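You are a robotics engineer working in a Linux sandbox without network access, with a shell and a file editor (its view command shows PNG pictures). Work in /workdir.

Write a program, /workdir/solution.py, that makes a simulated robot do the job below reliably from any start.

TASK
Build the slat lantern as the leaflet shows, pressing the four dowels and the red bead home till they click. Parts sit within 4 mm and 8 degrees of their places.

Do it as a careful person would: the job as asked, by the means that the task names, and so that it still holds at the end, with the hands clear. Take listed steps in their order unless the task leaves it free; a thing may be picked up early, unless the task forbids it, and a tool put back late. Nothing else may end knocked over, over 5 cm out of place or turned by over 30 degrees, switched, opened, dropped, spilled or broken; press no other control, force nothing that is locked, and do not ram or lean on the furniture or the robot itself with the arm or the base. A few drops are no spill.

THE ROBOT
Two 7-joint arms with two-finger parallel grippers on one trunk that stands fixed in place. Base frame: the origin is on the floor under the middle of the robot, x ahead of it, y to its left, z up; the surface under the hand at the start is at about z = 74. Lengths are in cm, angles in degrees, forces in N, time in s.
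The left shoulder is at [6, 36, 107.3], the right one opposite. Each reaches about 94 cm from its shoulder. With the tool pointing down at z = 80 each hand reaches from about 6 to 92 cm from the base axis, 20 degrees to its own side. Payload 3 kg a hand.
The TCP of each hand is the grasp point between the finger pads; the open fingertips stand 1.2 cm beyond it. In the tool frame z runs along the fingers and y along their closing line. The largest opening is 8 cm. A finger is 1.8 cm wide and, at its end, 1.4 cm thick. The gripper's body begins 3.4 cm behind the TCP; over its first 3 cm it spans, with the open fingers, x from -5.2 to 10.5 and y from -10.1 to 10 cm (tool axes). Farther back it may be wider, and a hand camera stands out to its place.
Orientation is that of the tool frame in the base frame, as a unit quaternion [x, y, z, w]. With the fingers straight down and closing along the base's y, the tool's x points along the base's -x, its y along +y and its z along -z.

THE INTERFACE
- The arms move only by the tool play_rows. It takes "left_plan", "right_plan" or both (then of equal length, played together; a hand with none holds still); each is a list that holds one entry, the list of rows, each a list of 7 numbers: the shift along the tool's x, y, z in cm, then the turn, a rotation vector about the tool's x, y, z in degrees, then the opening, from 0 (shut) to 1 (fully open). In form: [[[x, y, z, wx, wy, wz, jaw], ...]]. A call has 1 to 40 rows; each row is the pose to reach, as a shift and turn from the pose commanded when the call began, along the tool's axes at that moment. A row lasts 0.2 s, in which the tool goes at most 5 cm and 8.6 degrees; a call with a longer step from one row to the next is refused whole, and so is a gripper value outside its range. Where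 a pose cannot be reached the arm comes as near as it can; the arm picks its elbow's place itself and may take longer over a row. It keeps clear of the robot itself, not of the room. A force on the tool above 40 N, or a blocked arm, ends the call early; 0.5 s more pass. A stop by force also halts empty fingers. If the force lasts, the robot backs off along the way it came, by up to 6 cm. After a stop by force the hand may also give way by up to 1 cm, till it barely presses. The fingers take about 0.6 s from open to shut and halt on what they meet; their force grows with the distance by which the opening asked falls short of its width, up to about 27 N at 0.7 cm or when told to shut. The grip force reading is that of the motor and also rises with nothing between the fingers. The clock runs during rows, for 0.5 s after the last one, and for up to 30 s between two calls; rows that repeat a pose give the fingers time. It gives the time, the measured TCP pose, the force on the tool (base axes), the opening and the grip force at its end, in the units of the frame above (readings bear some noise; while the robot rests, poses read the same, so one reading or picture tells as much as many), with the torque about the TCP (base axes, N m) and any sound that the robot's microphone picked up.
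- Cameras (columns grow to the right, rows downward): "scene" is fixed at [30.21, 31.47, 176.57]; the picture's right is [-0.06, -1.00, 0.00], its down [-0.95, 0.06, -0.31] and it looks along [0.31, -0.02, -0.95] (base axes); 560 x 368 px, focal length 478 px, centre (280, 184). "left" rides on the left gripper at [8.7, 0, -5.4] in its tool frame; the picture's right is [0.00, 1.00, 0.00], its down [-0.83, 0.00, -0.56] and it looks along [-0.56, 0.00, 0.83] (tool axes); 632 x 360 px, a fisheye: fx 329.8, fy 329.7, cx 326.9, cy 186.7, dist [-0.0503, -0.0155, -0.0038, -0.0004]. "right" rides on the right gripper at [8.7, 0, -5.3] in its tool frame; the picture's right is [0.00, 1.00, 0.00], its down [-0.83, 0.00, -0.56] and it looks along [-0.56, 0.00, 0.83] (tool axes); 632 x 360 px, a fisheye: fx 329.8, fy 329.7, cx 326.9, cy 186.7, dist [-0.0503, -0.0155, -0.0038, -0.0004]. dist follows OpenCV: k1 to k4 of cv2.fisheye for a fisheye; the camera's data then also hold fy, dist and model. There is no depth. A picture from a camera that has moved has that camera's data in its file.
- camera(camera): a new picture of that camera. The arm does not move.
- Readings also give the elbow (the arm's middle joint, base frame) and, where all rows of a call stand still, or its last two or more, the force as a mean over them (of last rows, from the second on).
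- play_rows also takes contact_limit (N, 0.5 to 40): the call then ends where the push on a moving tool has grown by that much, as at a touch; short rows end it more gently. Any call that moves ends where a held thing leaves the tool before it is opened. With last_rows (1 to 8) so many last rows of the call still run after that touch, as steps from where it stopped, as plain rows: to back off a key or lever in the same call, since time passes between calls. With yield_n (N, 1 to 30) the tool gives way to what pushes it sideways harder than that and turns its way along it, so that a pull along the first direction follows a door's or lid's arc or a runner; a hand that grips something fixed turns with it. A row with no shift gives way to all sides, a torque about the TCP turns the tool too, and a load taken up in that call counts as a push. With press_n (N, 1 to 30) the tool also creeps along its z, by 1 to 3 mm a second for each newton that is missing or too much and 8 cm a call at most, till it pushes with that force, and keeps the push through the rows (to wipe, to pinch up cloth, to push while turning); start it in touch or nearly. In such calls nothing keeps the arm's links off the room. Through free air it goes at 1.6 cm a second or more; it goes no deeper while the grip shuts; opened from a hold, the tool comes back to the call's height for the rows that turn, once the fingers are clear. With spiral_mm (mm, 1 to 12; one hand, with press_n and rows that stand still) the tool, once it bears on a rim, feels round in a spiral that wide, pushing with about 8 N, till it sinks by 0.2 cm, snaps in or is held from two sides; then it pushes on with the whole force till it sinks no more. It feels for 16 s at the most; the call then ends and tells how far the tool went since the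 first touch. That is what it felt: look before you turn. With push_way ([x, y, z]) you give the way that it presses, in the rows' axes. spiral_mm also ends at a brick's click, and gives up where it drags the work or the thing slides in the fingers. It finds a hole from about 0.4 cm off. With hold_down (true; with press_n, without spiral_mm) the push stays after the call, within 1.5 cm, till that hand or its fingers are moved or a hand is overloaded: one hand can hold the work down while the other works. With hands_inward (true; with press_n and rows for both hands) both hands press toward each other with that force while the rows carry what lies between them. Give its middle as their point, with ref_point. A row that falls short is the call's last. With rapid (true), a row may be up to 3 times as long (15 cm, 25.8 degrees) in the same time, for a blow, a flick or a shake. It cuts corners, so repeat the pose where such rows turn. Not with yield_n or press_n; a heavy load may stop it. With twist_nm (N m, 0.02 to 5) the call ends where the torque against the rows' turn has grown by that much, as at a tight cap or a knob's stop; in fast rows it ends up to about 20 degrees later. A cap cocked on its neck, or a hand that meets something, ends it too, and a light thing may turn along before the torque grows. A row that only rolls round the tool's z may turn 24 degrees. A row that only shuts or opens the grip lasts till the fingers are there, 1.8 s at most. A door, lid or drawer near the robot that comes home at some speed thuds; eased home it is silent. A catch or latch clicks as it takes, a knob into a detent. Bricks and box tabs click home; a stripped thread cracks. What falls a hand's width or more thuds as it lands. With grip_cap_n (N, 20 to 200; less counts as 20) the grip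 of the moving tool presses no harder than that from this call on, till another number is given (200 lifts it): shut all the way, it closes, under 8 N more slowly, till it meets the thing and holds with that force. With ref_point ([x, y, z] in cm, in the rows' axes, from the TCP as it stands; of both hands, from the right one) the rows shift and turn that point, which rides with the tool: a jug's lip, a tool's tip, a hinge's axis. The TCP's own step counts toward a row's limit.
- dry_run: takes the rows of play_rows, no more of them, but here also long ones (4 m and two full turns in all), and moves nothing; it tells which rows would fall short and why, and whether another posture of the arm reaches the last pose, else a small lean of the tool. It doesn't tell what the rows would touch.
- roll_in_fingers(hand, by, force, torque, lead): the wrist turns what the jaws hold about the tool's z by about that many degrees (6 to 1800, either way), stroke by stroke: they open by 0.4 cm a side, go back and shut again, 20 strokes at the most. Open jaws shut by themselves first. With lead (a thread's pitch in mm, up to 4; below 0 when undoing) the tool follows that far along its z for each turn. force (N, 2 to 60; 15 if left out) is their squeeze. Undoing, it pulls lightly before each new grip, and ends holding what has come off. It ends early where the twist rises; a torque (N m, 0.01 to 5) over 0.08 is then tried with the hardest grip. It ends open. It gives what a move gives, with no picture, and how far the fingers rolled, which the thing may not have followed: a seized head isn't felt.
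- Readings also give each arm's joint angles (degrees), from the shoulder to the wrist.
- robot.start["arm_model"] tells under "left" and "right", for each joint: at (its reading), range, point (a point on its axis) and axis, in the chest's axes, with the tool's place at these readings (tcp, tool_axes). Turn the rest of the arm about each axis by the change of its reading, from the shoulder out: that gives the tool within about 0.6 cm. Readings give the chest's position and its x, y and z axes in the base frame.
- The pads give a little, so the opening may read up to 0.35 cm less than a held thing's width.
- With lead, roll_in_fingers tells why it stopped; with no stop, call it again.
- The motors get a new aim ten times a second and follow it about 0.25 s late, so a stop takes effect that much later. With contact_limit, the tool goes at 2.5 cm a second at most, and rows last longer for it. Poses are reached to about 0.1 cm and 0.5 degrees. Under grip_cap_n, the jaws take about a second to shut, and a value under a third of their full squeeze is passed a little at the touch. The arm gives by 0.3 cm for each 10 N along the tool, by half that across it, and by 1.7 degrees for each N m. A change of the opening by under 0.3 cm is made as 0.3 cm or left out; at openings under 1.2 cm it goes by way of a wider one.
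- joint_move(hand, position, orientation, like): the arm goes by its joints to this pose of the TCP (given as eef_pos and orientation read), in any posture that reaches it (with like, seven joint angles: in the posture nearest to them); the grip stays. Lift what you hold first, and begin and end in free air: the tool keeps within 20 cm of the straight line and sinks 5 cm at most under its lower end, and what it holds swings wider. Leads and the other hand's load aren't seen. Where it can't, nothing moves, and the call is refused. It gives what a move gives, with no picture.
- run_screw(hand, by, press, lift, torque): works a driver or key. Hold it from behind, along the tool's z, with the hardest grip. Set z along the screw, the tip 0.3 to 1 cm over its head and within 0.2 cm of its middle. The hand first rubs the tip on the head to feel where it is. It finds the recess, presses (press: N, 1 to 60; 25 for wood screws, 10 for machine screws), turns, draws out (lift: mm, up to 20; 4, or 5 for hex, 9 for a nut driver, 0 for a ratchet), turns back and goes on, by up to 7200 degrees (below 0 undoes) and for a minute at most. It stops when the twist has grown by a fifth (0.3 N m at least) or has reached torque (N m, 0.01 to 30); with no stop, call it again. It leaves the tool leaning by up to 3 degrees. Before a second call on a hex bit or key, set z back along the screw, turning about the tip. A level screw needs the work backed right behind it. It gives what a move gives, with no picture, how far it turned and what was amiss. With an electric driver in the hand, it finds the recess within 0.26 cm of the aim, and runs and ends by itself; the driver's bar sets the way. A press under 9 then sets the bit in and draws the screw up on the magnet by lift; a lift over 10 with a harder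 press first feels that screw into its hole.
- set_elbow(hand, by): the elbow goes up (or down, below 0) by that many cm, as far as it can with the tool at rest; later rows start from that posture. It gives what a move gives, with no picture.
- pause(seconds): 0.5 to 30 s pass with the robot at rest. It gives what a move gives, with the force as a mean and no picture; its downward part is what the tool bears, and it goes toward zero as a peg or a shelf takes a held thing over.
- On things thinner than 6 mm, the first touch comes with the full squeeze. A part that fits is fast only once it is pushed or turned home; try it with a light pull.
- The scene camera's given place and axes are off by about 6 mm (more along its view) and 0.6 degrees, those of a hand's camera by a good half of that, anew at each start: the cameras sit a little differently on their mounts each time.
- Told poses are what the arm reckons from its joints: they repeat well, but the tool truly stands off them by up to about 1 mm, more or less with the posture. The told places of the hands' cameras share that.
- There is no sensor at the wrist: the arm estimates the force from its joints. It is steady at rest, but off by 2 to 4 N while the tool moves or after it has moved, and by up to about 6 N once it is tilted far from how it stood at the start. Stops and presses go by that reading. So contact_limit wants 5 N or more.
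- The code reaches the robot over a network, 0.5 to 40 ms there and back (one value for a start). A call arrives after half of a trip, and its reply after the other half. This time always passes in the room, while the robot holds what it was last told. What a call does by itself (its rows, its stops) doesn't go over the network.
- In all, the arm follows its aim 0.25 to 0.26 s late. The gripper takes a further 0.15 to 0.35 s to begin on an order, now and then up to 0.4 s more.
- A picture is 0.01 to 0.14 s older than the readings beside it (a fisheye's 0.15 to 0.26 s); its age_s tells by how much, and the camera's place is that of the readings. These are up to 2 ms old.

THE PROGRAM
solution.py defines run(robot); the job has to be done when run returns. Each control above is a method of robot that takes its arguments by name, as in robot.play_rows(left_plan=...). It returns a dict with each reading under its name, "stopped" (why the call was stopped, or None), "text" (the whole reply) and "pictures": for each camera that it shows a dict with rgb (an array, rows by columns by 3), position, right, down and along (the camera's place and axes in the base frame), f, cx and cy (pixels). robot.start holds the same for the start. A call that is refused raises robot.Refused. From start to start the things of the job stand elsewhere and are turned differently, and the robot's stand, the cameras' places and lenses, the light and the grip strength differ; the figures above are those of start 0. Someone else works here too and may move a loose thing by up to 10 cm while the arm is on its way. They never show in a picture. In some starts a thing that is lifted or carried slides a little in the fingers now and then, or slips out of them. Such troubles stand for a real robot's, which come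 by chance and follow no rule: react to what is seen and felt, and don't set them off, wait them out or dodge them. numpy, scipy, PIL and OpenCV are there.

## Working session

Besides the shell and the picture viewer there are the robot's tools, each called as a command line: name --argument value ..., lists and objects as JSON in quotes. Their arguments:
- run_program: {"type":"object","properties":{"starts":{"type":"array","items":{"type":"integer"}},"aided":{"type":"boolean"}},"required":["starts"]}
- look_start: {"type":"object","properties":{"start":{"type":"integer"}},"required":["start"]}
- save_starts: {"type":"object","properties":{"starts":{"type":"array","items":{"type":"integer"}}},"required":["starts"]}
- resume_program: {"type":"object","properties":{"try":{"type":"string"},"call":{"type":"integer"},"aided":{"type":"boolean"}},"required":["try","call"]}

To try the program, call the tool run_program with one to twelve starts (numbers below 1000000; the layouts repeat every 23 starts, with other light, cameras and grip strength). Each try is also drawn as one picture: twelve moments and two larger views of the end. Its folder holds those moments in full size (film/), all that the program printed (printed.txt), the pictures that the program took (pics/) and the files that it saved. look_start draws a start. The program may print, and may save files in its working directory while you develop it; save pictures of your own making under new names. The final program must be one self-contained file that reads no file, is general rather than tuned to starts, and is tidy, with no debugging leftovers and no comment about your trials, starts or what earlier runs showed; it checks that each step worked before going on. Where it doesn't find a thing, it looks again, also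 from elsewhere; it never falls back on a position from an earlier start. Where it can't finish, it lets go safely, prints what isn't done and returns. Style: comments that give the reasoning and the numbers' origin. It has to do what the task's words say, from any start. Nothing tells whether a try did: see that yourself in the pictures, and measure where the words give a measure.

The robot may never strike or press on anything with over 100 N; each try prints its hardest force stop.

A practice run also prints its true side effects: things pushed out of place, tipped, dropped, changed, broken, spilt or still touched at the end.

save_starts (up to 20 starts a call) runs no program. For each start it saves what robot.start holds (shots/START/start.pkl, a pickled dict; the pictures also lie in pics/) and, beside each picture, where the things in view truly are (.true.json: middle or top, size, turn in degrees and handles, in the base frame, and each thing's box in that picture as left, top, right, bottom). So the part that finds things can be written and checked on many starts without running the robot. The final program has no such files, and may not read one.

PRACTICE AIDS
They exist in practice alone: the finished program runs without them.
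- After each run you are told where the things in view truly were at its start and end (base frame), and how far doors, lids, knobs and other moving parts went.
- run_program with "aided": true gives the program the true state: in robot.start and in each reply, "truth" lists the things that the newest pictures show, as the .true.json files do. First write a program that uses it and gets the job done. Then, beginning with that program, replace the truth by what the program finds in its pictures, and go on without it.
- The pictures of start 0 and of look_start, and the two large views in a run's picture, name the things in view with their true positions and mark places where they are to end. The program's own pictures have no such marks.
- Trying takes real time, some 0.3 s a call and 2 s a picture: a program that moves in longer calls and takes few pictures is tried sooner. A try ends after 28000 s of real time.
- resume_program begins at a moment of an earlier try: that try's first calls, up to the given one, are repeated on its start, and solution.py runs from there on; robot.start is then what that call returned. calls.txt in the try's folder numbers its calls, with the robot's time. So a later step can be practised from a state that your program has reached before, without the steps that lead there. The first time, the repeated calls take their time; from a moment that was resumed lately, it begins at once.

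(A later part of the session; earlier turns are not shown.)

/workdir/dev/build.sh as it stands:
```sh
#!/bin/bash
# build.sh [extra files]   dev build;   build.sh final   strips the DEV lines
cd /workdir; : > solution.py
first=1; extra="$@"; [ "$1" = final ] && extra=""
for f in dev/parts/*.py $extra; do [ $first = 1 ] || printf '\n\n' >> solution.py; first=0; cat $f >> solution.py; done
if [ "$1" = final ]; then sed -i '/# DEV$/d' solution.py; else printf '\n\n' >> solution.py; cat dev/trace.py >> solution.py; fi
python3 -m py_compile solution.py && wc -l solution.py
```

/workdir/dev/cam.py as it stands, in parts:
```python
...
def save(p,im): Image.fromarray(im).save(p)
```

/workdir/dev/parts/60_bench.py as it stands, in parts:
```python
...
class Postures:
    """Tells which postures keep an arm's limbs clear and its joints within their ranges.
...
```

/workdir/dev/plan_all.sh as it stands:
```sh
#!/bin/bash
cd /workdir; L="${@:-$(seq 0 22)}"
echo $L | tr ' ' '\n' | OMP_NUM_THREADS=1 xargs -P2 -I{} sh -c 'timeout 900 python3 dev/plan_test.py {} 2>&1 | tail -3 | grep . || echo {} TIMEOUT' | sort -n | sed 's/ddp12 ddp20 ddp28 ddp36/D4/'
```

```bash
cd /workdir; dev/build.sh
cp -r dev/parts dev/parts_v11; dev/plan_all.sh > /tmp/all.txt 2>&1; cut -c1-260 /tmp/all.txt
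```

```text
2802 solution.py
0 66s tw35 j6>3 SHIFT:ddp4[62 26] SHIFT:ddp12[61 17] SHIFT:ddp12[64 18] SHIFT:tlRp-44o4^3[59  5] tl^4 SHIFT:os~^6[55 -1] SHIFT:os[73 44] . . . . . . SHIFT:gsp20^11[64 15] PUSH[ 0 -5]:rsp24o180~ . . os~ . PUSH[ 1 -4]:ysp16o180~ . . . bs~ . . .
1 54s tw32 j6>2 . SHIFT:os[59 22] SHIFT:bso-3[76 32] . ddp36 ddp28^7 ddp20 ddp12 . PUSH[ 0 -1]:gso180 SHIFT:gs~[62  5] PUSH[ 0 -5]:rsp24o180 rs~ . . . PUSH[ 0 -3]:ysp8o180 ys~ . . . . . .
2 42s tw35 j6>1 tlp4 SHIFT:oso1~^6[61 -4] SHIFT:bso2^4[55 11] . ddp36 ddp28^7 ddp20 ddp12 . rs~ . oso-1 . PUSH[ 0 -4]:ysp16o180~ ys~ gsp4~ gsp-20o-1 . . . .
3 37s tw33 j6>-0 . SHIFT:bso-3^6[64  2] . ddp36 ddp28^7 ddp20 ddp12 rs~ . . . PUSH[ 0 -4]:ysp16o180 ys~ PUSH[ 1 -3]@-4.5:yso150 ysp12o-2~ . . bs~ . . .
4 45s tw30 j6>-1 tlp-4 SHIFT:os^6[62 -4] SHIFT:bso1^6[62 -8] . ddp36 ddp28^7 ddp20 ddp12 . SHIFT:gso-3^5[62  7] PUSH[ 0 -4]:rsp16o180 rs~ . . . PUSH[ 0 -4]:ysp16o180 ys~ . . . . SHIFT:rrRp-44^7[62 -7] . .
5 71s tw35 j6>1 tlp20^4 . ddp36 ddp28~^7 ddp20 ddp12 . SHIFT:gs^11[67 -4] PUSH[ 0 -5]:rsp16o180 rs~ . SHIFT:gs^11[62  5] PUSH[-5  0]@5.6:ysp16o180 oso2 . PUSH[ 0 -3]:yso180 . . . . bsp-36o-2 . bbp4
6 46s tw32 j6>-0 SHIFT:tlRp4^4[62  5] tl~ SHIFT:bso1[62  5] SHIFT:ssRp36o2^11[61 25] . ddp36 ddp28^7 ddp20 ddp12 . SHIFT:gs[62  1] PUSH[ 0 -3]:rso180 . . osp12o-2 . PUSH[ 0 -5]:ysp16o180 ys~ . . . . . .
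7 40s tw33 j6>1 . SHIFT:bsp-4o-2^4[70 -2] . ddp36 ddp28^7 ddp20 ddp12 rsp20o2~ SHIFT:gs[62  5] PUSH[ 0 -4]:rsp8o180~ . . osp-4 . . . . . . . .
8 42s tw25 j6>-0 . SHIFT:bs^6[68 -2] . ddp36 ddp28^7 ddp20 ddp12 rs~ SHIFT:gs[59  5] PUSH[ 0 -3]:rsp8o180 rs~ . . . PUSH[ 0 -5]:ysp24o180~ ys~ . . . bsp-4 . .
9 43s tw33 j6>3 . SHIFT:os^6[62 -1] SHIFT:bsp-12o-4~^4[62 -5] . ddp36 ddp28^7 ddp20 ddp12 . PUSH[ 0 -4]:rsp16o180~ rs~ . . . ys~ . SHIFT:gsp4o4.7~^11[61  5] . . . . .
10 34s tw32 j6>-10 tlp12 . ddp36 ddp28^7 ddp20 ddp12 rs~ . . oso2 . PUSH[ 0 -5]:ysp24o180~ ys~ . PULL[-3  0]@-4.3:gsp24o255 gsp-4~ bs~ bsp28o-2~ . .
11 49s tw27 j6>1 . SHIFT:os^6[65 -2] SHIFT:bso-2^6[55  2] . ddp36 ddp28^7 ddp20 ddp12 rs~ SHIFT:gs[59 11] PUSH[ 1 -3]:rsp8o180 rsp4 . . . PUSH[ 0 -5]:ysp24o180 ys~ . . . . . .
12 41s tw35 j6>2 . SHIFT:bsp4o-2^6[62 -2] ss~ ddp36 ddp28^7 ddp20 ddp12 . SHIFT:gs[61  7] PUSH[-2 -4]:rsp24o195~ rso-2~ . . . PUSH[ 1 -4]:ysp16o180 ys~ . . . . rrp4 .
13 44s tw34 j6>-3 . SHIFT:bs^4[55  7] SHIFT:os[64 28] . ddp36 ddp28 ddp20 ddp12 rs~ PUSH[ 0 -4]:rsp16o180 rs~ . . . PUSH[-1 -4]:ysp24o180~ ys~ . SHIFT:gs~~^11[62 -2] . . . . bbp4
14 30s tw30 j6>0 . SHIFT:bsp-4[61  4] . ddp36 ddp28^7 ddp20 ddp12 . . . . . PUSH[-1 -4]:ysp16o180 ys~ . PUSH[1 0]@-4.5:gsp8o75 gs~ . . . .
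15 38s tw31 j6>3 . . ddp36 ddp28^7 ddp20 ddp12 . SHIFT:gs~[62  4] PUSH[ 0 -4]:rsp16o180 . . . . PUSH[ 0 -4]:ysp16o180 ys~ . . . . . .
16 39s tw35 j6>0 . SHIFT:bs[61  7] SHIFT:os[59  2] SHIFT:os[65 26] . ddp36 ddp28^7 ddp20 ddp12 rs~ PUSH[ 0 -3]:rsp8o180 . . . . PUSH[-1 -3]:ysp16o180 ys~ . gsp28o1~ bs~ . . .
17 35s tw28 j6>1 . . ddp36 ddp28^7 ddp20 ddp12 . SHIFT:gs~[62  5] PUSH[-1 -3]:rsp16o180 rso-1~ . oso1 . PUSH[-1 -4]:ysp16o180 ys~ . . . bso2 rrp4 .
18 63s tw27 j6>1 . SHIFT:bs^6[62 -1] . ddp36 ddp28^7 ddp20 ddp12 rs~ SHIFT:ys[59 11] SHIFT:os[59 16] SHIFT:gs[62 32] PUSH[-3 -7]:rsp32o180~ rs~ . . . PUSH[ 0 -5]:ysp24o180 ys~~ . . . . . .
19 55s tw30 j6>0 SHIFT:tlRp4^6[70  4] . SHIFT:os^6[64 -4] SHIFT:bso2~[61 43] . ddp36 ddp28^7 ddp20 ddp12 . SHIFT:gs[61 29] PUSH[ 0 -3]:rso180 . . . . SHIFT:bs~[59 19] PUSH[-1 -4]:ysp24o180~ ys~ . . . . . .
20 45s tw27 j6>11 . SHIFT:bs[55 12] SHIFT:osp-4[70  1] . ddp28 ddp20^7 ddp12 ddp4 . SHIFT:gs[64 10] PUSH[ 0 -3]:rso180 . . . ys~ PUSH[-1 -4]:ysp24o180 ys~ . . . . . .
21 63s tw36 j6>-0 . SHIFT:bs^6[ 62 -14] . ddp36 ddp28^7 ddp20 ddp12 . PUSH[ 0 -3]@-4.5:rsp24o180 SHIFT:gsp12o-3~^11[62  5] PUSH[ 1 -2]:rsp8o165~ SHIFT:rso-4.7~^11[62  1] . . . . PUSH[-1 -4]:ysp16o180 ys~ . . . . SHIFT:rrRp-36^7[62  1] . .
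22 37s tw31 j6>5 tlp12 SHIFT:bs[59 27] . ddp12 ddp12^7 ddp4 . . . . SHIFT:gs[62 32] PULL[-7 -3]@4.3:osp24o120 osp-28o2 . PUSH[-2 -4]:ysp32o180~ ysp-4o-1~ . . . bs~ . .
```

```bash
cd /workdir; dev/build.sh final; awk 'length>120{print FILENAME":"FNR": "length}' solution.py; awk 'length>110' solution.py | wc -l; python3 -m pyflakes solution.py 2>&1 | head; grep -n -i "trial\|start [0-9]\|earlier run\|layout\|DEV\|trace\|snap(" solution.py | head; sed -n 195,290p dev/parts/20_shapes.py
```

```text
2719 solution.py
solution.py:1094: 123
37
python3.13: No module named pyflakes
    def pose(self, pose):
        self.place = self.holder.pose.inverse() @ pose


# The hand in the tool frame, from the given measures and from its outline as the other hand's
# camera sees it: body, the small box on its back, camera, camera's stalk, wrist, wrist's knob.
TIP = 1.2  # the fingertips stand this far beyond the TCP
HAND = Thing("hand", Pose(), [
    Box([-2.1, -10.15, -12.5], [2.1, 10.1, -3.4]), Box([-5.3, -1.8, -8.2], [-2, 1.8, -4.4]),
    Box([7.2, -1.7, -8.4], [11.1, 1.7, -4.9]), Box([2, -0.7, -10], [7.5, 0.7, -7]),
    post(4.5, -29, -9.5), Box([-3, 0, -15.5], [3, 9.2, -11])])


@lru_cache(maxsize=256)
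def fingers(width, fat=0.0):
    """Both fingers at an opening: the pad's end, the slanting part and the thick root."""
    solids = []
    for half, inner, outer, back, front in ((0.9, 0.0, 1.4, -1.0, TIP), (1.0, 0.5, 2.1, -1.8, -0.9),
                                            (1.1, 0.7, 2.7, -3.5, -1.6)):
        for side in (1, -1):
            ys = sorted((side * (width / 2 + inner - fat), side * (width / 2 + outer + fat)))
            solids.append(Box([-half - fat, ys[0], back], [half + fat, ys[1], front + fat]))
    return Thing("fingers", Pose(), solids)


LEAFLET_WIDE, LEAFLET_HIGH, LEAFLET_LEAN = 42.6, 30.3, 27.0  # an A3 board on a folded stand
TABLE_DEEP = 50.0
OWN_WIDE = 74.1  # farther than this from the table's left edge lies another kit, which is left alone
WALL_GAP = 3.15  # between the table's left edge and the wall


def leaflet(foot):
    half = LEAFLET_WIDE / 2
    return Thing("leaflet", foot @ Pose(rot=turn("y", LEAFLET_LEAN)),
                 [Box([0, -half, 0], [2, half, LEAFLET_HIGH])])


class Room:
    """All that is not a part, from the table's near left corner and the middle of the leaflet's foot."""

    def __init__(self, corner, foot):
        def piece(name, origin, low, high):
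            return Thing(name, origin, [Box(low, high)])

        self.corner, self.foot, self.leaflet = corner, foot, leaflet(foot)
        half = LEAFLET_WIDE / 2
        self.table = piece("table", corner, [-0.5, -200, -10], [100, 0.5, 0])
        self.furniture = [
            self.table, self.leaflet, leaflet(corner @ Pose([31.2, -102.5, 0])),
            piece("stand", foot, [1, -half, 0], [19, half, 2]),
            piece("stand", foot, [6, -half, 0], [19, half, 11]),
            piece("stand", foot, [12, -half, 0], [19, half, 22]),
            piece("wall", corner, [-120, WALL_GAP, -80], [100, 50, 150]),
            piece("wall", corner, [TABLE_DEEP + 1, -200, -80], [100, 50, 150]),
            piece("door frame", corner, [-2.2, WALL_GAP - 1.8, -80], [3.5, WALL_GAP, 150]),
            piece("door handle", corner, [-22, WALL_GAP - 7, 25.5], [-7, WALL_GAP, 30]),
            piece("other kit", corner, [4, -79, 0], [15.5, -OWN_WIDE, 3.3]),
            piece("other kit", corner, [18.5, -79, 0], [28.7, -OWN_WIDE, 5]),
            piece("other kit", corner, [2.5, -92, 0], [31, -82, 5]),
            piece("other kit", corner, [2.5, -140, 0], [31, -92, 10])]

    def on_table(self, points, inset=0.0):
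        """Which points lie over the part of the table that belongs to this job."""
        own, behind = self.corner.inward(points), self.foot.inward(points)
        return ((own[..., 0] > inset) & (own[..., 0] < TABLE_DEEP - inset)
                & (own[..., 1] < -inset) & (own[..., 1] > inset - OWN_WIDE)
                & ((behind[..., 0] < -inset) | (np.abs(behind[..., 1]) > LEAFLET_WIDE / 2 + inset)))


class Space:
    """What a hand has to keep clear of: loose things as points, large ones as solids."""

    def __init__(self, loose, large):
        self.things = [*loose, *large]
        self.skins = [t.skin() for t in loose]
        self.axes = np.array([t.pose.rot for t in self.things])
        shifts = np.array([t.pose.pos @ t.pose.rot for t in self.things])
        self.low, self.high = shifts + [t.low for t in self.things], shifts + [t.high for t in self.things]

    def touched(self, body, margin):
        """The things that a body comes nearer to than margin."""
        spread = body.pose.outward(body.bounds) @ self.axes
        near = ((spread.min(1) < self.high + margin) & (spread.max(1) > self.low - margin)).all(1)
        found = set()
        for i in np.flatnonzero(near):
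            solid, points = (body, self.skins[i]) if i < len(self.skins) else (self.things[i], body.skin())
            own = solid.pose.inward(points)
            points = points[((own > solid.low - margin) & (own < solid.high + margin)).all(1)]
            if len(points) and solid.distance(points).min() < margin:
                found.add(self.things[i])
        return found
```

run_program --starts '[163,164,165,166,167,168,169,170,171,172,173,174]'

```text
start 163: the program ran to its end; ended at 842 s after 414 calls; force stops 0; side effects: none; picture: runs/040_start163/film.png
truly, at the start (base frame, cm): lantern base middle [74.4, 17.9, 75.5], turned -87.0 degrees; battery tea light middle [78.3, 6.5, 75.7], turned 106.0 degrees; cut bottle shade middle [65.7, 1.9, 77.3], turned -141.0 degrees; red slat middle [53.6, 44.1, 74.7], turned -88.0 degrees; red slat middle [69.6, 43.0, 74.7], turned -9.0 degrees; orange slat middle [62.1, 28.8, 74.7], turned 3.0 degrees; orange slat middle [76.0, 32.5, 74.7], turned 0.0 degrees; yellow slat middle [63.8, 48.1, 74.7], turned -5.0 degrees; yellow slat middle [71.8, 36.8, 74.7], turned 9.0 degrees; green slat middle [60.7, 13.9, 74.7], turned 77.0 degrees; green slat middle [83.9, 42.7, 74.7], turned 173.0 degrees; blue slat middle [61.5, 32.5, 74.7], turned 0.0 degrees; blue slat middle [75.9, 28.9, 74.7], turned -3.0 degrees; lantern roof middle [63.6, -12.9, 75.8], turned 4.0 degrees; dowel middle [79.5, -0.5, 79.5], turned 180.0 degrees; dowel middle [79.5, -4.5, 79.5], turned 180.0 degrees
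truly, at the end (base frame, cm): lantern base middle [74.4, 17.9, 75.5], turned -88.0 degrees; cut bottle shade middle [74.6, 17.9, 79.7], turned -125.0 degrees; red slat middle [70.1, 17.7, 77.1], turned 92.0 degrees; red slat middle [78.7, 18.1, 77.1], turned -87.0 degrees; orange slat middle [74.2, 22.3, 78.6], turned 2.0 degrees; orange slat middle [74.6, 13.7, 78.6], turned 3.0 degrees; yellow slat middle [70.1, 17.8, 80.1], turned -88.0 degrees; yellow slat middle [78.6, 18.1, 80.1], turned -88.0 degrees; green slat middle [74.2, 22.2, 81.6], turned -178.0 degrees; green slat middle [74.5, 13.6, 81.6], turned -178.0 degrees; blue slat middle [78.6, 18.1, 83.1], turned -88.0 degrees; blue slat middle [70.1, 17.8, 83.1], turned 93.0 degrees; lantern roof middle [74.4, 17.9, 85.7], turned 2.0 degrees; dowel middle [70.0, 22.1, 80.1], turned -168.0 degrees; dowel middle [70.3, 13.5, 80.1], turned -148.0 degrees; dowel middle [78.5, 22.4, 80.1], turned -147.0 degrees
The lantern is built.

start 164: the program ran to its end; ended at 823 s after 406 calls; force stops 0; side effects: none; picture: runs/040_start164/film.png
truly, at the start (base frame, cm): lantern base middle [74.1, 16.5, 75.5], turned -96.0 degrees; battery tea light middle [59.4, 0.9, 75.7], turned 90.0 degrees; cut bottle shade middle [58.6, 9.7, 77.3], turned -83.0 degrees; red slat middle [59.5, 41.9, 74.7], turned 9.0 degrees; red slat middle [59.9, 18.7, 74.7], turned 179.0 degrees; orange slat middle [59.5, 28.9, 74.7], turned 0.0 degrees; orange slat middle [74.7, 32.5, 74.7], turned 16.0 degrees; yellow slat middle [59.9, 47.8, 74.7], turned -6.0 degrees; yellow slat middle [77.9, 48.2, 74.7], turned 25.0 degrees; green slat middle [59.4, 37.3, 74.7], turned -4.0 degrees; green slat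 middle [75.6, 39.8, 74.7], turned 20.0 degrees; blue slat middle [60.9, 33.0, 74.7], turned 0.0 degrees; blue slat middle [75.6, 27.0, 74.7], turned -8.0 degrees; lantern roof middle [66.8, -9.7, 75.8], turned -13.0 degrees; dowel middle [79.5, -0.5, 79.5], turned 180.0 degrees; dowel middle [79.5, -4.5, 79.5], turned 180.0 degrees
truly, at the end (base frame, cm): lantern base middle [74.1, 16.5, 75.5], turned -96.0 degrees; cut bottle shade middle [74.1, 16.6, 79.7], turned -78.0 degrees; red slat middle [78.4, 16.0, 77.1], turned -96.0 degrees; red slat middle [69.8, 17.0, 77.1], turned 84.0 degrees; orange slat middle [74.7, 20.8, 78.6], turned -6.0 degrees; orange slat middle [73.6, 12.3, 78.6], turned -7.0 degrees; yellow slat middle [78.5, 16.0, 80.1], turned -96.0 degrees; yellow slat middle [69.9, 17.0, 80.1], turned -97.0 degrees; green slat middle [73.6, 12.3, 81.6], turned -6.0 degrees; green slat middle [74.6, 20.8, 81.6], turned -7.0 degrees; blue slat middle [78.4, 16.0, 83.1], turned -97.0 degrees; blue slat middle [69.8, 17.1, 83.1], turned -96.0 degrees; lantern roof middle [74.2, 16.5, 85.7], turned -6.0 degrees; dowel middle [70.3, 21.3, 80.1], turned -164.0 degrees; dowel middle [69.4, 12.7, 80.2], turned -155.0 degrees; dowel middle [78.9, 20.3, 80.2], turned -142.0 degrees
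The lantern is built.

start 165: the program ran to its end; ended at 957 s after 461 calls; force stops 0; side effects: none; picture: runs/040_start165/film.png
truly, at the start (base frame, cm): lantern base middle [74.0, 16.8, 75.5], turned 175.0 degrees; battery tea light middle [73.1, 3.7, 75.7], turned -118.0 degrees; cut bottle shade middle [60.5, 9.8, 77.3], turned -110.0 degrees; red slat middle [61.2, 43.0, 74.7], turned -3.0 degrees; red slat middle [82.1, 47.7, 74.7], turned 3.0 degrees; orange slat middle [58.4, 19.0, 74.7], turned -20.0 degrees; orange slat middle [75.8, 31.4, 74.7], turned -3.0 degrees; yellow slat middle [60.7, 48.0, 74.7], turned 0.0 degrees; yellow slat middle [75.7, 36.2, 74.7], turned 6.0 degrees; green slat middle [67.2, 34.1, 74.7], turned 88.0 degrees; green slat middle [84.8, 43.0, 74.7], turned 7.0 degrees; blue slat middle [58.9, 29.2, 74.7], turned 13.0 degrees; blue slat middle [76.0, 27.5, 74.7], turned 0.0 degrees; lantern roof middle [91.9, -18.0, 75.8], turned 74.0 degrees; dowel middle [79.5, -0.5, 79.5], turned 180.0 degrees; dowel middle [79.5, -4.5, 79.5], turned 180.0 degrees
truly, at the end (base frame, cm): lantern base middle [74.0, 16.8, 75.5], turned 175.0 degrees; cut bottle shade middle [74.0, 16.9, 79.7], turned -104.0 degrees; red slat middle [73.6, 12.6, 77.1], turned -5.0 degrees; red slat middle [74.3, 21.1, 77.1], turned -5.0 degrees; orange slat middle [78.2, 16.5, 78.6], turned -95.0 degrees; orange slat middle [69.6, 17.2, 78.6], turned -95.0 degrees; yellow slat middle [74.2, 21.0, 80.1], turned -5.0 degrees; yellow slat middle [73.5, 12.6, 80.1], turned -5.0 degrees; green slat middle [69.7, 17.2, 81.6], turned -95.0 degrees; green slat middle [78.2, 16.5, 81.6], turned -95.0 degrees; blue slat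 middle [73.5, 12.5, 83.1], turned -5.0 degrees; blue slat middle [74.2, 21.1, 83.1], turned -5.0 degrees; lantern roof middle [74.0, 16.8, 85.7], turned 175.0 degrees; dowel middle [70.0, 21.4, 80.1], turned -174.0 degrees; dowel middle [69.3, 12.9, 80.1], turned -154.0 degrees; dowel middle [78.6, 20.7, 80.1], turned -136.0 degrees
The lantern is built.

start 166: the program ran to its end; ended at 920 s after 434 calls; force stops 0; side effects: none; picture: runs/040_start166/film.png
truly, at the start (base frame, cm): lantern base middle [71.9, 15.3, 75.5], turned -93.0 degrees; battery tea light middle [72.5, -8.5, 75.7], turned 139.0 degrees; cut bottle shade middle [70.9, 0.8, 77.3], turned -78.0 degrees; red slat middle [61.5, 42.5, 74.7], turned 0.0 degrees; red slat middle [78.9, 48.3, 74.7], turned 0.0 degrees; orange slat middle [60.2, 5.1, 74.7], turned 84.0 degrees; orange slat middle [75.4, 34.0, 74.7], turned 1.0 degrees; yellow slat middle [61.7, 46.4, 74.7], turned 178.0 degrees; yellow slat middle [76.0, 37.5, 74.7], turned 0.0 degrees; green slat middle [61.2, 36.8, 74.7], turned 0.0 degrees; green slat middle [74.8, 42.7, 74.7], turned -1.0 degrees; blue slat middle [60.9, 32.6, 74.7], turned 1.0 degrees; blue slat middle [66.7, 27.3, 74.7], turned 9.0 degrees; lantern roof middle [60.8, -14.2, 75.8], turned -163.0 degrees; dowel middle [79.5, -0.5, 79.5], turned -180.0 degrees; dowel middle [79.5, -4.5, 79.5], turned -180.0 degrees
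truly, at the end (base frame, cm): lantern base middle [71.8, 15.4, 75.5], turned -93.0 degrees; cut bottle shade middle [71.8, 15.4, 79.7], turned -67.0 degrees; red slat middle [76.1, 15.2, 77.1], turned -93.0 degrees; red slat middle [67.4, 15.6, 77.1], turned -93.0 degrees; orange slat middle [71.7, 11.1, 78.6], turned 178.0 degrees; orange slat middle [72.1, 19.6, 78.6], turned -3.0 degrees; yellow slat middle [67.5, 15.6, 80.1], turned 88.0 degrees; yellow slat middle [76.2, 15.2, 80.1], turned -93.0 degrees; green slat middle [71.8, 11.0, 81.6], turned -2.0 degrees; green slat middle [72.1, 19.6, 81.6], turned -3.0 degrees; blue slat middle [76.3, 15.2, 83.1], turned -92.0 degrees; blue slat middle [67.7, 15.5, 83.1], turned 87.0 degrees; lantern roof middle [71.9, 15.4, 85.7], turned -92.0 degrees; dowel middle [67.7, 19.9, 80.1], turned -173.0 degrees; dowel middle [67.4, 11.3, 80.1], turned -153.0 degrees; dowel middle [76.3, 19.5, 80.1], turned -150.0 degrees
The lantern is built.

start 167: the program ran to its end; ended at 966 s after 464 calls; force stops 0; side effects: none; picture: runs/040_start167/film.png
truly, at the start (base frame, cm): lantern base middle [73.5, 16.0, 75.5], turned -90.0 degrees; battery tea light middle [77.3, -18.3, 75.7], turned 108.0 degrees; cut bottle shade middle [90.4, -14.3, 77.3], turned -7.0 degrees; red slat middle [60.2, 43.4, 74.7], turned -2.0 degrees; red slat middle [80.3, 46.4, 74.7], turned 4.0 degrees; orange slat middle [59.5, 18.2, 74.7], turned 175.0 degrees; orange slat middle [75.8, 31.0, 74.7], turned 11.0 degrees; yellow slat middle [61.0, 48.2, 74.7], turned -1.0 degrees; yellow slat middle [75.1, 38.6, 74.7], turned -4.0 degrees; green slat middle [60.6, 38.7, 74.7], turned -5.0 degrees; green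 slat middle [75.6, 42.4, 74.7], turned 1.0 degrees; blue slat middle [61.1, 33.1, 74.7], turned -6.0 degrees; blue slat middle [74.7, 2.3, 74.7], turned 88.0 degrees; lantern roof middle [64.3, -11.1, 75.8], turned 82.0 degrees; dowel middle [79.5, -0.5, 79.5], turned 180.0 degrees; dowel middle [79.5, -4.5, 79.5], turned 180.0 degrees
truly, at the end (base frame, cm): lantern base middle [73.4, 16.1, 75.5], turned -91.0 degrees; cut bottle shade middle [73.3, 16.1, 79.7], turned 20.0 degrees; red slat middle [77.7, 16.0, 77.1], turned -91.0 degrees; red slat middle [69.2, 16.2, 77.1], turned -91.0 degrees; orange slat middle [73.4, 11.7, 78.6], turned 179.0 degrees; orange slat middle [73.5, 20.3, 78.6], turned -1.0 degrees; yellow slat middle [69.1, 16.1, 80.1], turned -91.0 degrees; yellow slat middle [77.8, 16.0, 80.1], turned -90.0 degrees; green slat middle [73.4, 11.8, 81.6], turned -1.0 degrees; green slat middle [73.6, 20.4, 81.6], turned -1.0 degrees; blue slat middle [77.8, 16.0, 83.1], turned -91.0 degrees; blue slat middle [69.3, 16.1, 83.1], turned 89.0 degrees; lantern roof middle [73.6, 16.1, 85.7], turned 89.0 degrees; dowel middle [69.2, 20.4, 80.1], turned -171.0 degrees; dowel middle [69.1, 11.8, 80.1], turned -150.0 degrees; dowel middle [77.8, 20.3, 80.1], turned -151.0 degrees
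The lantern is built.

start 168: the program ran to its end; ended at 905 s after 439 calls; force stops 0; side effects: none; picture: runs/040_start168/film.png
truly, at the start (base frame, cm): lantern base middle [73.6, 15.9, 75.5], turned -85.0 degrees; battery tea light middle [68.7, -2.3, 75.7], turned -152.0 degrees; cut bottle shade middle [61.5, 5.4, 77.3], turned -85.0 degrees; red slat middle [62.2, 19.4, 74.7], turned 91.0 degrees; red slat middle [82.8, 47.2, 74.7], turned -3.0 degrees; orange slat middle [57.2, 20.5, 74.7], turned 105.0 degrees; orange slat middle [75.3, 30.0, 74.7], turned 31.0 degrees; yellow slat middle [62.4, 42.2, 74.7], turned 13.0 degrees; yellow slat middle [76.0, 37.5, 74.7], turned 0.0 degrees; green slat middle [62.6, 37.1, 74.7], turned 2.0 degrees; green slat middle [76.0, 41.6, 74.7], turned -5.0 degrees; blue slat middle [62.7, 30.5, 74.7], turned 8.0 degrees; blue slat middle [74.3, 5.2, 74.7], turned 7.0 degrees; lantern roof middle [64.6, -12.5, 75.8], turned -92.0 degrees; dowel middle [79.5, -0.5, 79.5], turned 180.0 degrees; dowel middle [79.5, -4.5, 79.5], turned 180.0 degrees
truly, at the end (base frame, cm): lantern base middle [73.6, 15.9, 75.5], turned -85.0 degrees; cut bottle shade middle [73.7, 16.0, 79.7], turned -66.0 degrees; red slat middle [78.0, 16.3, 77.1], turned 95.0 degrees; red slat middle [69.3, 15.6, 77.1], turned -86.0 degrees; orange slat middle [74.0, 11.6, 78.6], turned -176.0 degrees; orange slat middle [73.3, 20.3, 78.6], turned 5.0 degrees; yellow slat middle [69.4, 15.5, 80.1], turned -85.0 degrees; yellow slat middle [78.0, 16.3, 80.1], turned -85.0 degrees; green slat middle [74.0, 11.7, 81.6], turned 5.0 degrees; green slat middle [73.3, 20.2, 81.6], turned 5.0 degrees; blue slat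 middle [78.0, 16.3, 83.1], turned -84.0 degrees; blue slat middle [69.5, 15.5, 83.1], turned 95.0 degrees; lantern roof middle [73.7, 15.9, 85.7], turned -85.0 degrees; dowel middle [69.0, 19.9, 80.1], turned -165.0 degrees; dowel middle [69.7, 11.3, 80.1], turned -161.0 degrees; dowel middle [77.6, 20.6, 80.1], turned -145.0 degrees
the left hand was stopped on its way (stopped in row 11 (left hand): the held thing left the tool; the commanded pose is now the measured one)
The lantern is built.

start 169: the program ran to its end; ended at 869 s after 427 calls; force stops 0; side effects: none; picture: runs/040_start169/film.png
truly, at the start (base frame, cm): lantern base middle [73.2, 14.2, 75.5], turned -95.0 degrees; battery tea light middle [69.7, -5.2, 75.7], turned -117.0 degrees; cut bottle shade middle [60.0, 13.3, 77.3], turned 110.0 degrees; red slat middle [61.9, 43.0, 74.7], turned -7.0 degrees; red slat middle [81.3, 47.0, 74.7], turned 2.0 degrees; orange slat middle [63.1, 25.4, 74.7], turned 18.0 degrees; orange slat middle [75.0, 31.5, 74.7], turned -6.0 degrees; yellow slat middle [65.7, 48.5, 74.7], turned 5.0 degrees; yellow slat middle [74.9, 37.0, 74.7], turned 3.0 degrees; green slat middle [60.6, 38.1, 74.7], turned -2.0 degrees; green slat middle [75.2, 41.9, 74.7], turned -3.0 degrees; blue slat middle [60.7, 31.0, 74.7], turned 4.0 degrees; blue slat middle [75.9, 27.0, 74.7], turned 4.0 degrees; lantern roof middle [59.5, -11.6, 75.8], turned -93.0 degrees; dowel middle [79.5, -0.5, 79.5], turned -180.0 degrees; dowel middle [79.5, -4.5, 79.5], turned -180.0 degrees
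truly, at the end (base frame, cm): lantern base middle [73.1, 14.2, 75.5], turned -95.0 degrees; cut bottle shade middle [73.1, 14.2, 79.7], turned 113.0 degrees; red slat middle [77.4, 13.9, 77.1], turned -95.0 degrees; red slat middle [68.8, 14.5, 77.1], turned -94.0 degrees; orange slat middle [73.5, 18.5, 78.6], turned -5.0 degrees; orange slat middle [72.8, 10.0, 78.6], turned -5.0 degrees; yellow slat middle [68.9, 14.6, 80.1], turned -96.0 degrees; yellow slat middle [77.4, 13.8, 80.1], turned -95.0 degrees; green slat middle [72.7, 10.0, 81.6], turned -4.0 degrees; green slat middle [73.6, 18.5, 81.6], turned -6.0 degrees; blue slat middle [77.5, 13.8, 83.1], turned -96.0 degrees; blue slat middle [68.9, 14.6, 83.1], turned -95.0 degrees; lantern roof middle [73.2, 14.2, 85.7], turned -95.0 degrees; dowel middle [69.2, 18.9, 80.1], turned -177.0 degrees; dowel middle [68.4, 10.3, 80.1], turned -155.0 degrees; dowel middle [77.8, 18.1, 80.1], turned -155.0 degrees
The lantern is built.

start 170: the program ran to its end; ended at 823 s after 407 calls; force stops 0; side effects: none; picture: runs/040_start170/film.png
truly, at the start (base frame, cm): lantern base middle [74.8, 14.6, 75.5], turned -89.0 degrees; battery tea light middle [73.4, -2.5, 75.7], turned 155.0 degrees; cut bottle shade middle [55.1, 21.6, 77.3], turned -91.0 degrees; red slat middle [60.4, 38.3, 74.7], turned 155.0 degrees; red slat middle [74.7, 47.9, 74.7], turned 1.0 degrees; orange slat middle [62.7, 28.3, 74.7], turned -5.0 degrees; orange slat middle [74.8, 32.7, 74.7], turned 3.0 degrees; yellow slat middle [60.0, 44.2, 74.7], turned 0.0 degrees; yellow slat middle [76.0, 37.5, 74.7], turned 0.0 degrees; green slat middle [60.7, 5.5, 74.7], turned 8.0 degrees; green slat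 middle [89.3, 42.7, 74.7], turned 168.0 degrees; blue slat middle [61.7, 32.6, 74.7], turned 2.0 degrees; blue slat middle [72.5, 24.0, 74.7], turned -3.0 degrees; lantern roof middle [63.8, -14.9, 75.8], turned -93.0 degrees; dowel middle [79.5, -0.5, 79.5], turned 180.0 degrees; dowel middle [79.5, -4.5, 79.5], turned 180.0 degrees
truly, at the end (base frame, cm): lantern base middle [74.7, 14.6, 75.5], turned -89.0 degrees; cut bottle shade middle [74.8, 14.6, 79.7], turned -89.0 degrees; red slat middle [79.1, 14.6, 77.1], turned 92.0 degrees; red slat middle [70.5, 14.5, 77.1], turned -89.0 degrees; orange slat middle [74.9, 10.3, 78.6], turned 1.0 degrees; orange slat middle [74.7, 18.9, 78.6], turned 2.0 degrees; yellow slat middle [70.4, 14.5, 80.1], turned -89.0 degrees; yellow slat middle [79.1, 14.7, 80.1], turned -89.0 degrees; green slat middle [74.8, 10.2, 81.6], turned 1.0 degrees; green slat middle [74.7, 18.9, 81.6], turned -179.0 degrees; blue slat middle [79.2, 14.7, 83.1], turned -89.0 degrees; blue slat middle [70.5, 14.5, 83.1], turned 91.0 degrees; lantern roof middle [74.8, 14.6, 85.7], turned -89.0 degrees; dowel middle [70.4, 18.8, 80.2], turned -169.0 degrees; dowel middle [70.5, 10.2, 80.1], turned -163.0 degrees; dowel middle [79.0, 18.9, 80.1], turned -149.0 degrees
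The lantern is built.

start 171: the program ran to its end; ended at 809 s after 389 calls; force stops 0; side effects: none; picture: runs/040_start171/film.png
truly, at the start (base frame, cm): lantern base middle [73.6, 13.9, 75.5], turned -82.0 degrees; battery tea light middle [72.6, -9.3, 75.7], turned -150.0 degrees; cut bottle shade middle [66.7, 0.7, 77.3], turned 167.0 degrees; red slat middle [61.4, 43.5, 74.7], turned 3.0 degrees; red slat middle [76.6, 45.5, 74.7], turned 93.0 degrees; orange slat middle [58.9, 16.8, 74.7], turned 101.0 degrees; orange slat middle [75.7, 32.1, 74.7], turned -11.0 degrees; yellow slat middle [63.6, 49.0, 74.7], turned 3.0 degrees; yellow slat middle [76.0, 37.5, 74.7], turned 0.0 degrees; green slat middle [59.8, 36.9, 74.7], turned -8.0 degrees; green slat middle [85.0, 44.5, 74.7], turned -86.0 degrees; blue slat middle [62.1, 31.8, 74.7], turned -5.0 degrees; blue slat middle [70.3, 25.1, 74.7], turned -16.0 degrees; lantern roof middle [60.3, -11.1, 75.8], turned -168.0 degrees; dowel middle [79.5, -0.5, 79.5], turned 180.0 degrees; dowel middle [79.5, -4.5, 79.5], turned 180.0 degrees
truly, at the end (base frame, cm): lantern base middle [73.6, 13.8, 75.5], turned -84.0 degrees; cut bottle shade middle [73.6, 13.9, 79.7], turned 173.0 degrees; red slat middle [77.9, 14.3, 77.1], turned -84.0 degrees; red slat middle [69.3, 13.4, 77.1], turned -84.0 degrees; orange slat middle [73.2, 18.0, 78.6], turned -174.0 degrees; orange slat middle [74.0, 9.5, 78.6], turned 6.0 degrees; yellow slat middle [69.4, 13.4, 80.1], turned -84.0 degrees; yellow slat middle [78.0, 14.2, 80.1], turned -84.0 degrees; green slat middle [74.0, 9.5, 81.6], turned 6.0 degrees; green slat middle [73.2, 18.1, 81.6], turned 6.0 degrees; blue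 slat middle [77.9, 14.3, 83.1], turned -84.0 degrees; blue slat middle [69.4, 13.4, 83.1], turned 96.0 degrees; lantern roof middle [73.7, 13.7, 85.7], turned -174.0 degrees; dowel middle [68.9, 17.7, 80.2], turned -164.0 degrees; dowel middle [69.8, 9.1, 80.1], turned -159.0 degrees; dowel middle [77.4, 18.6, 80.1], turned -144.0 degrees
The lantern is built.

start 172: the program ran to its end; ended at 914 s after 441 calls; force stops 0; side effects: none; picture: runs/040_start172/film.png
truly, at the start (base frame, cm): lantern base middle [74.1, 17.6, 75.5], turned -85.0 degrees; battery tea light middle [64.9, -2.1, 75.7], turned -92.0 degrees; cut bottle shade middle [60.4, 10.9, 77.3], turned 56.0 degrees; red slat middle [62.4, 44.0, 74.7], turned -1.0 degrees; red slat middle [81.4, 46.8, 74.7], turned 9.0 degrees; orange slat middle [59.3, 23.5, 74.7], turned -67.0 degrees; orange slat middle [74.7, 32.9, 74.7], turned -2.0 degrees; yellow slat middle [61.6, 48.9, 74.7], turned -1.0 degrees; yellow slat middle [76.0, 37.5, 74.7], turned 0.0 degrees; green slat middle [60.4, 38.5, 74.7], turned -12.0 degrees; green slat middle [76.4, 41.5, 74.7], turned 5.0 degrees; blue slat middle [61.0, 32.7, 74.7], turned -1.0 degrees; blue slat middle [74.8, 28.6, 74.7], turned -8.0 degrees; lantern roof middle [62.6, -13.5, 75.8], turned 16.0 degrees; dowel middle [79.5, -0.5, 79.5], turned 180.0 degrees; dowel middle [79.5, -4.5, 79.5], turned 180.0 degrees
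truly, at the end (base frame, cm): lantern base middle [74.0, 17.6, 75.5], turned -84.0 degrees; cut bottle shade middle [74.0, 17.6, 79.7], turned 71.0 degrees; red slat middle [78.4, 18.0, 77.1], turned -84.0 degrees; red slat middle [69.7, 17.2, 77.1], turned -84.0 degrees; orange slat middle [73.6, 21.9, 78.6], turned 6.0 degrees; orange slat middle [74.5, 13.3, 78.6], turned -174.0 degrees; yellow slat middle [69.8, 17.2, 80.1], turned -84.0 degrees; yellow slat middle [78.3, 18.0, 80.1], turned -84.0 degrees; green slat middle [74.5, 13.3, 81.6], turned 6.0 degrees; green slat middle [73.6, 21.9, 81.6], turned 6.0 degrees; blue slat middle [78.3, 17.9, 83.1], turned -84.0 degrees; blue slat middle [69.6, 17.2, 83.1], turned -84.0 degrees; lantern roof middle [74.1, 17.6, 85.7], turned 6.0 degrees; dowel middle [69.3, 21.4, 80.2], turned -164.0 degrees; dowel middle [70.1, 12.9, 80.1], turned -159.0 degrees; dowel middle [77.8, 22.3, 80.2], turned -143.0 degrees
The lantern is built.

start 173: the program ran to its end; ended at 906 s after 436 calls; force stops 0; side effects: none; picture: runs/040_start173/film.png
truly, at the start (base frame, cm): lantern base middle [73.9, 16.5, 75.5], turned -86.0 degrees; battery tea light middle [74.8, 4.9, 75.7], turned 31.0 degrees; cut bottle shade middle [57.8, 4.6, 77.3], turned 133.0 degrees; red slat middle [63.2, 41.8, 74.7], turned 1.0 degrees; red slat middle [80.1, 49.0, 74.7], turned 160.0 degrees; orange slat middle [58.0, 15.0, 74.7], turned -136.0 degrees; orange slat middle [75.2, 32.8, 74.7], turned -8.0 degrees; yellow slat middle [66.9, 47.7, 74.7], turned 14.0 degrees; yellow slat middle [76.0, 37.5, 74.7], turned 0.0 degrees; green slat middle [61.5, 37.2, 74.7], turned 5.0 degrees; green slat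 middle [78.2, 42.7, 74.7], turned -2.0 degrees; blue slat middle [60.5, 29.2, 74.7], turned 23.0 degrees; blue slat middle [74.7, 26.7, 74.7], turned -9.0 degrees; lantern roof middle [67.4, -11.9, 75.8], turned -88.0 degrees; dowel middle [79.5, -0.5, 79.5], turned -180.0 degrees; dowel middle [79.5, -4.5, 79.5], turned -180.0 degrees
truly, at the end (base frame, cm): lantern base middle [73.9, 16.5, 75.5], turned -86.0 degrees; cut bottle shade middle [74.0, 16.5, 79.7], turned 153.0 degrees; red slat middle [78.2, 16.8, 77.1], turned -86.0 degrees; red slat middle [69.6, 16.2, 77.1], turned 94.0 degrees; orange slat middle [73.6, 20.8, 78.6], turned -176.0 degrees; orange slat middle [74.2, 12.2, 78.6], turned 4.0 degrees; yellow slat middle [69.6, 16.2, 80.1], turned -86.0 degrees; yellow slat middle [78.2, 16.8, 80.1], turned -86.0 degrees; green slat middle [74.2, 12.2, 81.6], turned 4.0 degrees; green slat middle [73.6, 20.8, 81.6], turned 4.0 degrees; blue slat middle [78.4, 16.8, 83.1], turned -86.0 degrees; blue slat middle [69.7, 16.3, 83.1], turned 94.0 degrees; lantern roof middle [73.9, 16.5, 85.7], turned -86.0 degrees; dowel middle [69.4, 20.5, 80.2], turned -165.0 degrees; dowel middle [69.9, 12.0, 80.1], turned -160.0 degrees; dowel middle [78.0, 21.1, 80.2], turned -143.0 degrees
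The lantern is built.

start 174: the program ran to its end; ended at 983 s after 467 calls; force stops 0; side effects: none; picture: runs/040_start174/film.png
truly, at the start (base frame, cm): lantern base middle [72.4, 16.3, 75.5], turned -18.0 degrees; battery tea light middle [70.4, -0.4, 75.7], turned -95.0 degrees; cut bottle shade middle [61.8, 0.9, 77.3], turned -156.0 degrees; red slat middle [65.5, 42.6, 74.7], turned 165.0 degrees; red slat middle [76.2, 47.8, 74.7], turned 2.0 degrees; orange slat middle [58.0, 20.8, 74.7], turned -120.0 degrees; orange slat middle [75.7, 32.4, 74.7], turned -1.0 degrees; yellow slat middle [59.6, 48.3, 74.7], turned -8.0 degrees; yellow slat middle [75.6, 36.8, 74.7], turned -9.0 degrees; green slat middle [60.8, 37.1, 74.7], turned -9.0 degrees; green slat middle [87.8, 45.2, 74.7], turned 85.0 degrees; blue slat middle [60.7, 32.4, 74.7], turned -3.0 degrees; blue slat middle [73.7, 27.9, 74.7], turned -9.0 degrees; lantern roof middle [66.3, -12.8, 75.8], turned 25.0 degrees; dowel middle [79.5, -0.5, 79.5], turned -180.0 degrees; dowel middle [79.5, -4.5, 79.5], turned -180.0 degrees
truly, at the end (base frame, cm): lantern base middle [72.4, 16.4, 75.5], turned -18.0 degrees; cut bottle shade middle [72.6, 16.3, 79.7], turned -141.0 degrees; red slat middle [73.8, 20.5, 77.1], turned 162.0 degrees; red slat middle [71.1, 12.3, 77.1], turned -18.0 degrees; orange slat middle [68.4, 17.8, 78.6], turned -108.0 degrees; orange slat middle [76.5, 15.1, 78.6], turned 72.0 degrees; yellow slat middle [71.1, 12.3, 80.1], turned -18.0 degrees; yellow slat middle [73.8, 20.5, 80.1], turned -18.0 degrees; green slat middle [76.6, 15.1, 81.6], turned 72.0 degrees; green slat middle [68.4, 17.8, 81.6], turned 72.0 degrees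; blue slat middle [74.0, 20.6, 83.1], turned -18.0 degrees; blue slat middle [71.2, 12.4, 83.1], turned -18.0 degrees; lantern roof middle [72.4, 16.5, 85.7], turned 72.0 degrees; dowel middle [67.1, 13.7, 80.2], turned -172.0 degrees; dowel middle [69.7, 21.9, 80.1], turned -152.0 degrees; dowel middle [75.2, 11.1, 80.1], turned -151.0 degrees
the left hand was stopped on its way (stopped in row 15 (left hand): the held thing left the tool; the commanded pose is now the measured one)
The lantern is built.
```

```bash
cd /workdir; ls runs/040_start163 runs/040_start163/film | head -40; head -3 runs/040_start163/calls.txt; cmp solution.py runs/040_start163/solution.py && echo same file; cat dev/mont.py | head -30
```

```text
runs/040_start163:
calls.txt
film
film.png
pics
printed.txt
solution.py

runs/040_start163/film:
00_0s.png
01_26s.png
02_94s.png
03_125s.png
04_161s.png
05_203s.png
06_280s.png
07_349s.png
08_437s.png
09_549s.png
10_717s.png
11_842s.png
1 2.5 s play_rows
2 5.1 s play_rows
3 5.1 s camera
same file
import sys
from PIL import Image
# usage: mont.py out cols scale rot files...
out,cols,sc,rot=sys.argv[1],int(sys.argv[2]),float(sys.argv[3]),int(sys.argv[4])
ims=[Image.open(f).convert('RGB') for f in sys.argv[5:]]
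ims=[i.rotate(rot,expand=True) if rot else i for i in ims]
ims=[i.resize((int(i.width*sc),int(i.height*sc)),Image.LANCZOS) for i in ims]
w=max(i.width for i in ims);h=max(i.height for i in ims)
W=Image.new('RGB',(w*cols,h*((len(ims)+cols-1)//cols)))
for k,i in enumerate(ims): W.paste(i,((k%cols)*w,(k//cols)*h))
W.save(out)
```

View /workdir/runs/040_start174/film.png

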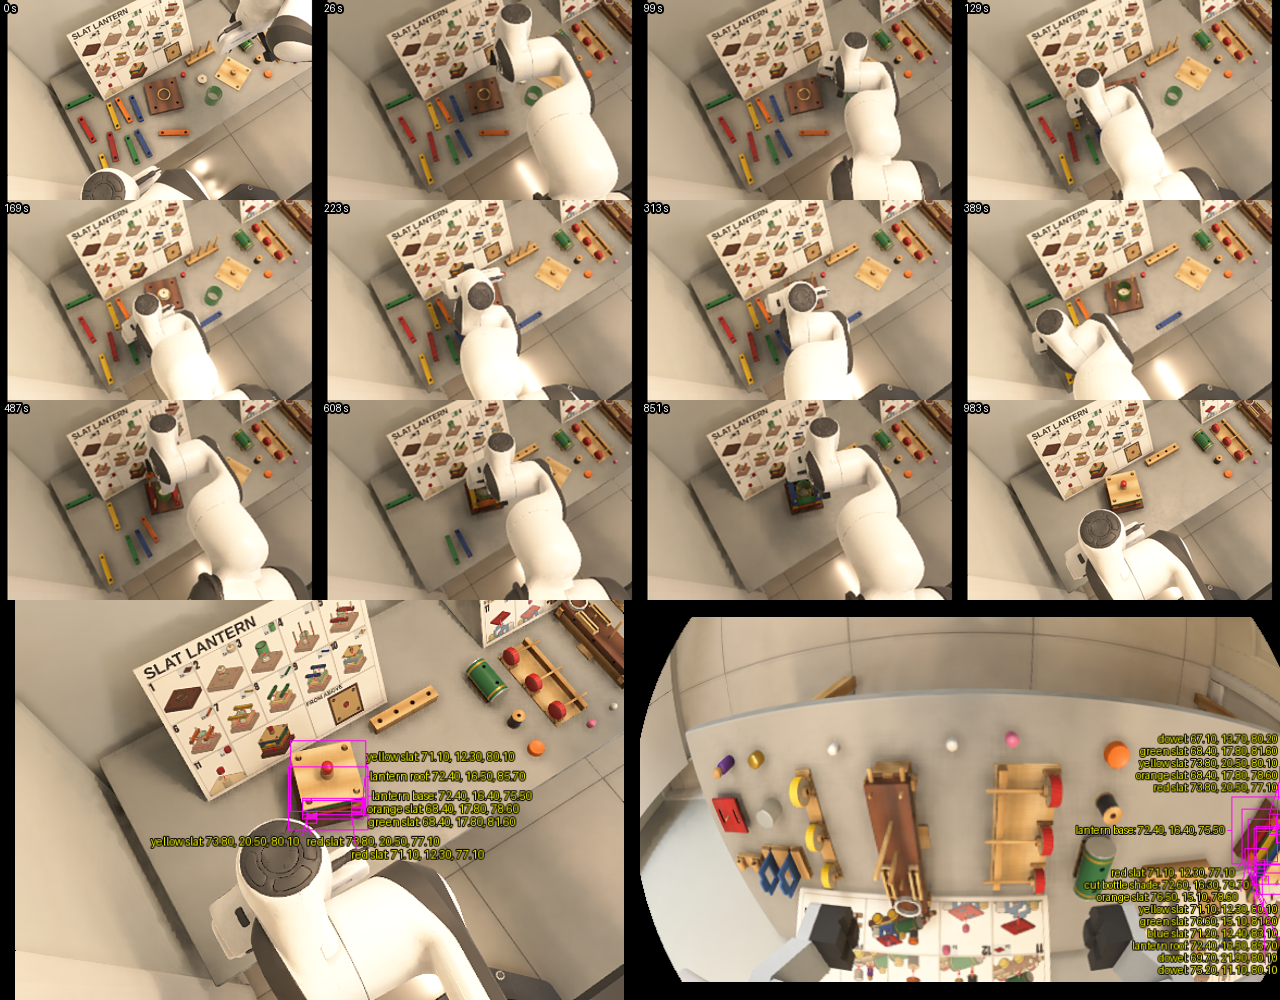

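```bash
cd /workdir; ls runs/040_start163/pics | tail -12; python3 - <<'EOF'
import glob
from PIL import Image, ImageDraw
W=Image.new('RGB',(4*400,6*228))
for k,s in enumerate(range(163,175)):
    fs=sorted(glob.glob(f'/workdir/runs/040_start{s}/pics/*left.png'))
    for j,f in enumerate((fs[len(fs)*2//3],fs[-1])):
        im=Image.open(f).convert('RGB').resize((400,228),Image.LANCZOS)
        ImageDraw.Draw(im).text((4,4),f'{s} {f.split("/")[-1]}',fill=(255,255,0))
        W.paste(im,((k%2*2+j)*400,k//2*228))
W.save('/workdir/v/a.png')
EOF
```

```text
430_left.json
430_left.png
435_left.json
435_left.png
440_left.json
440_left.png
445_left.json
445_left.png
448_left.json
448_left.png
459_left.json
459_left.png
```

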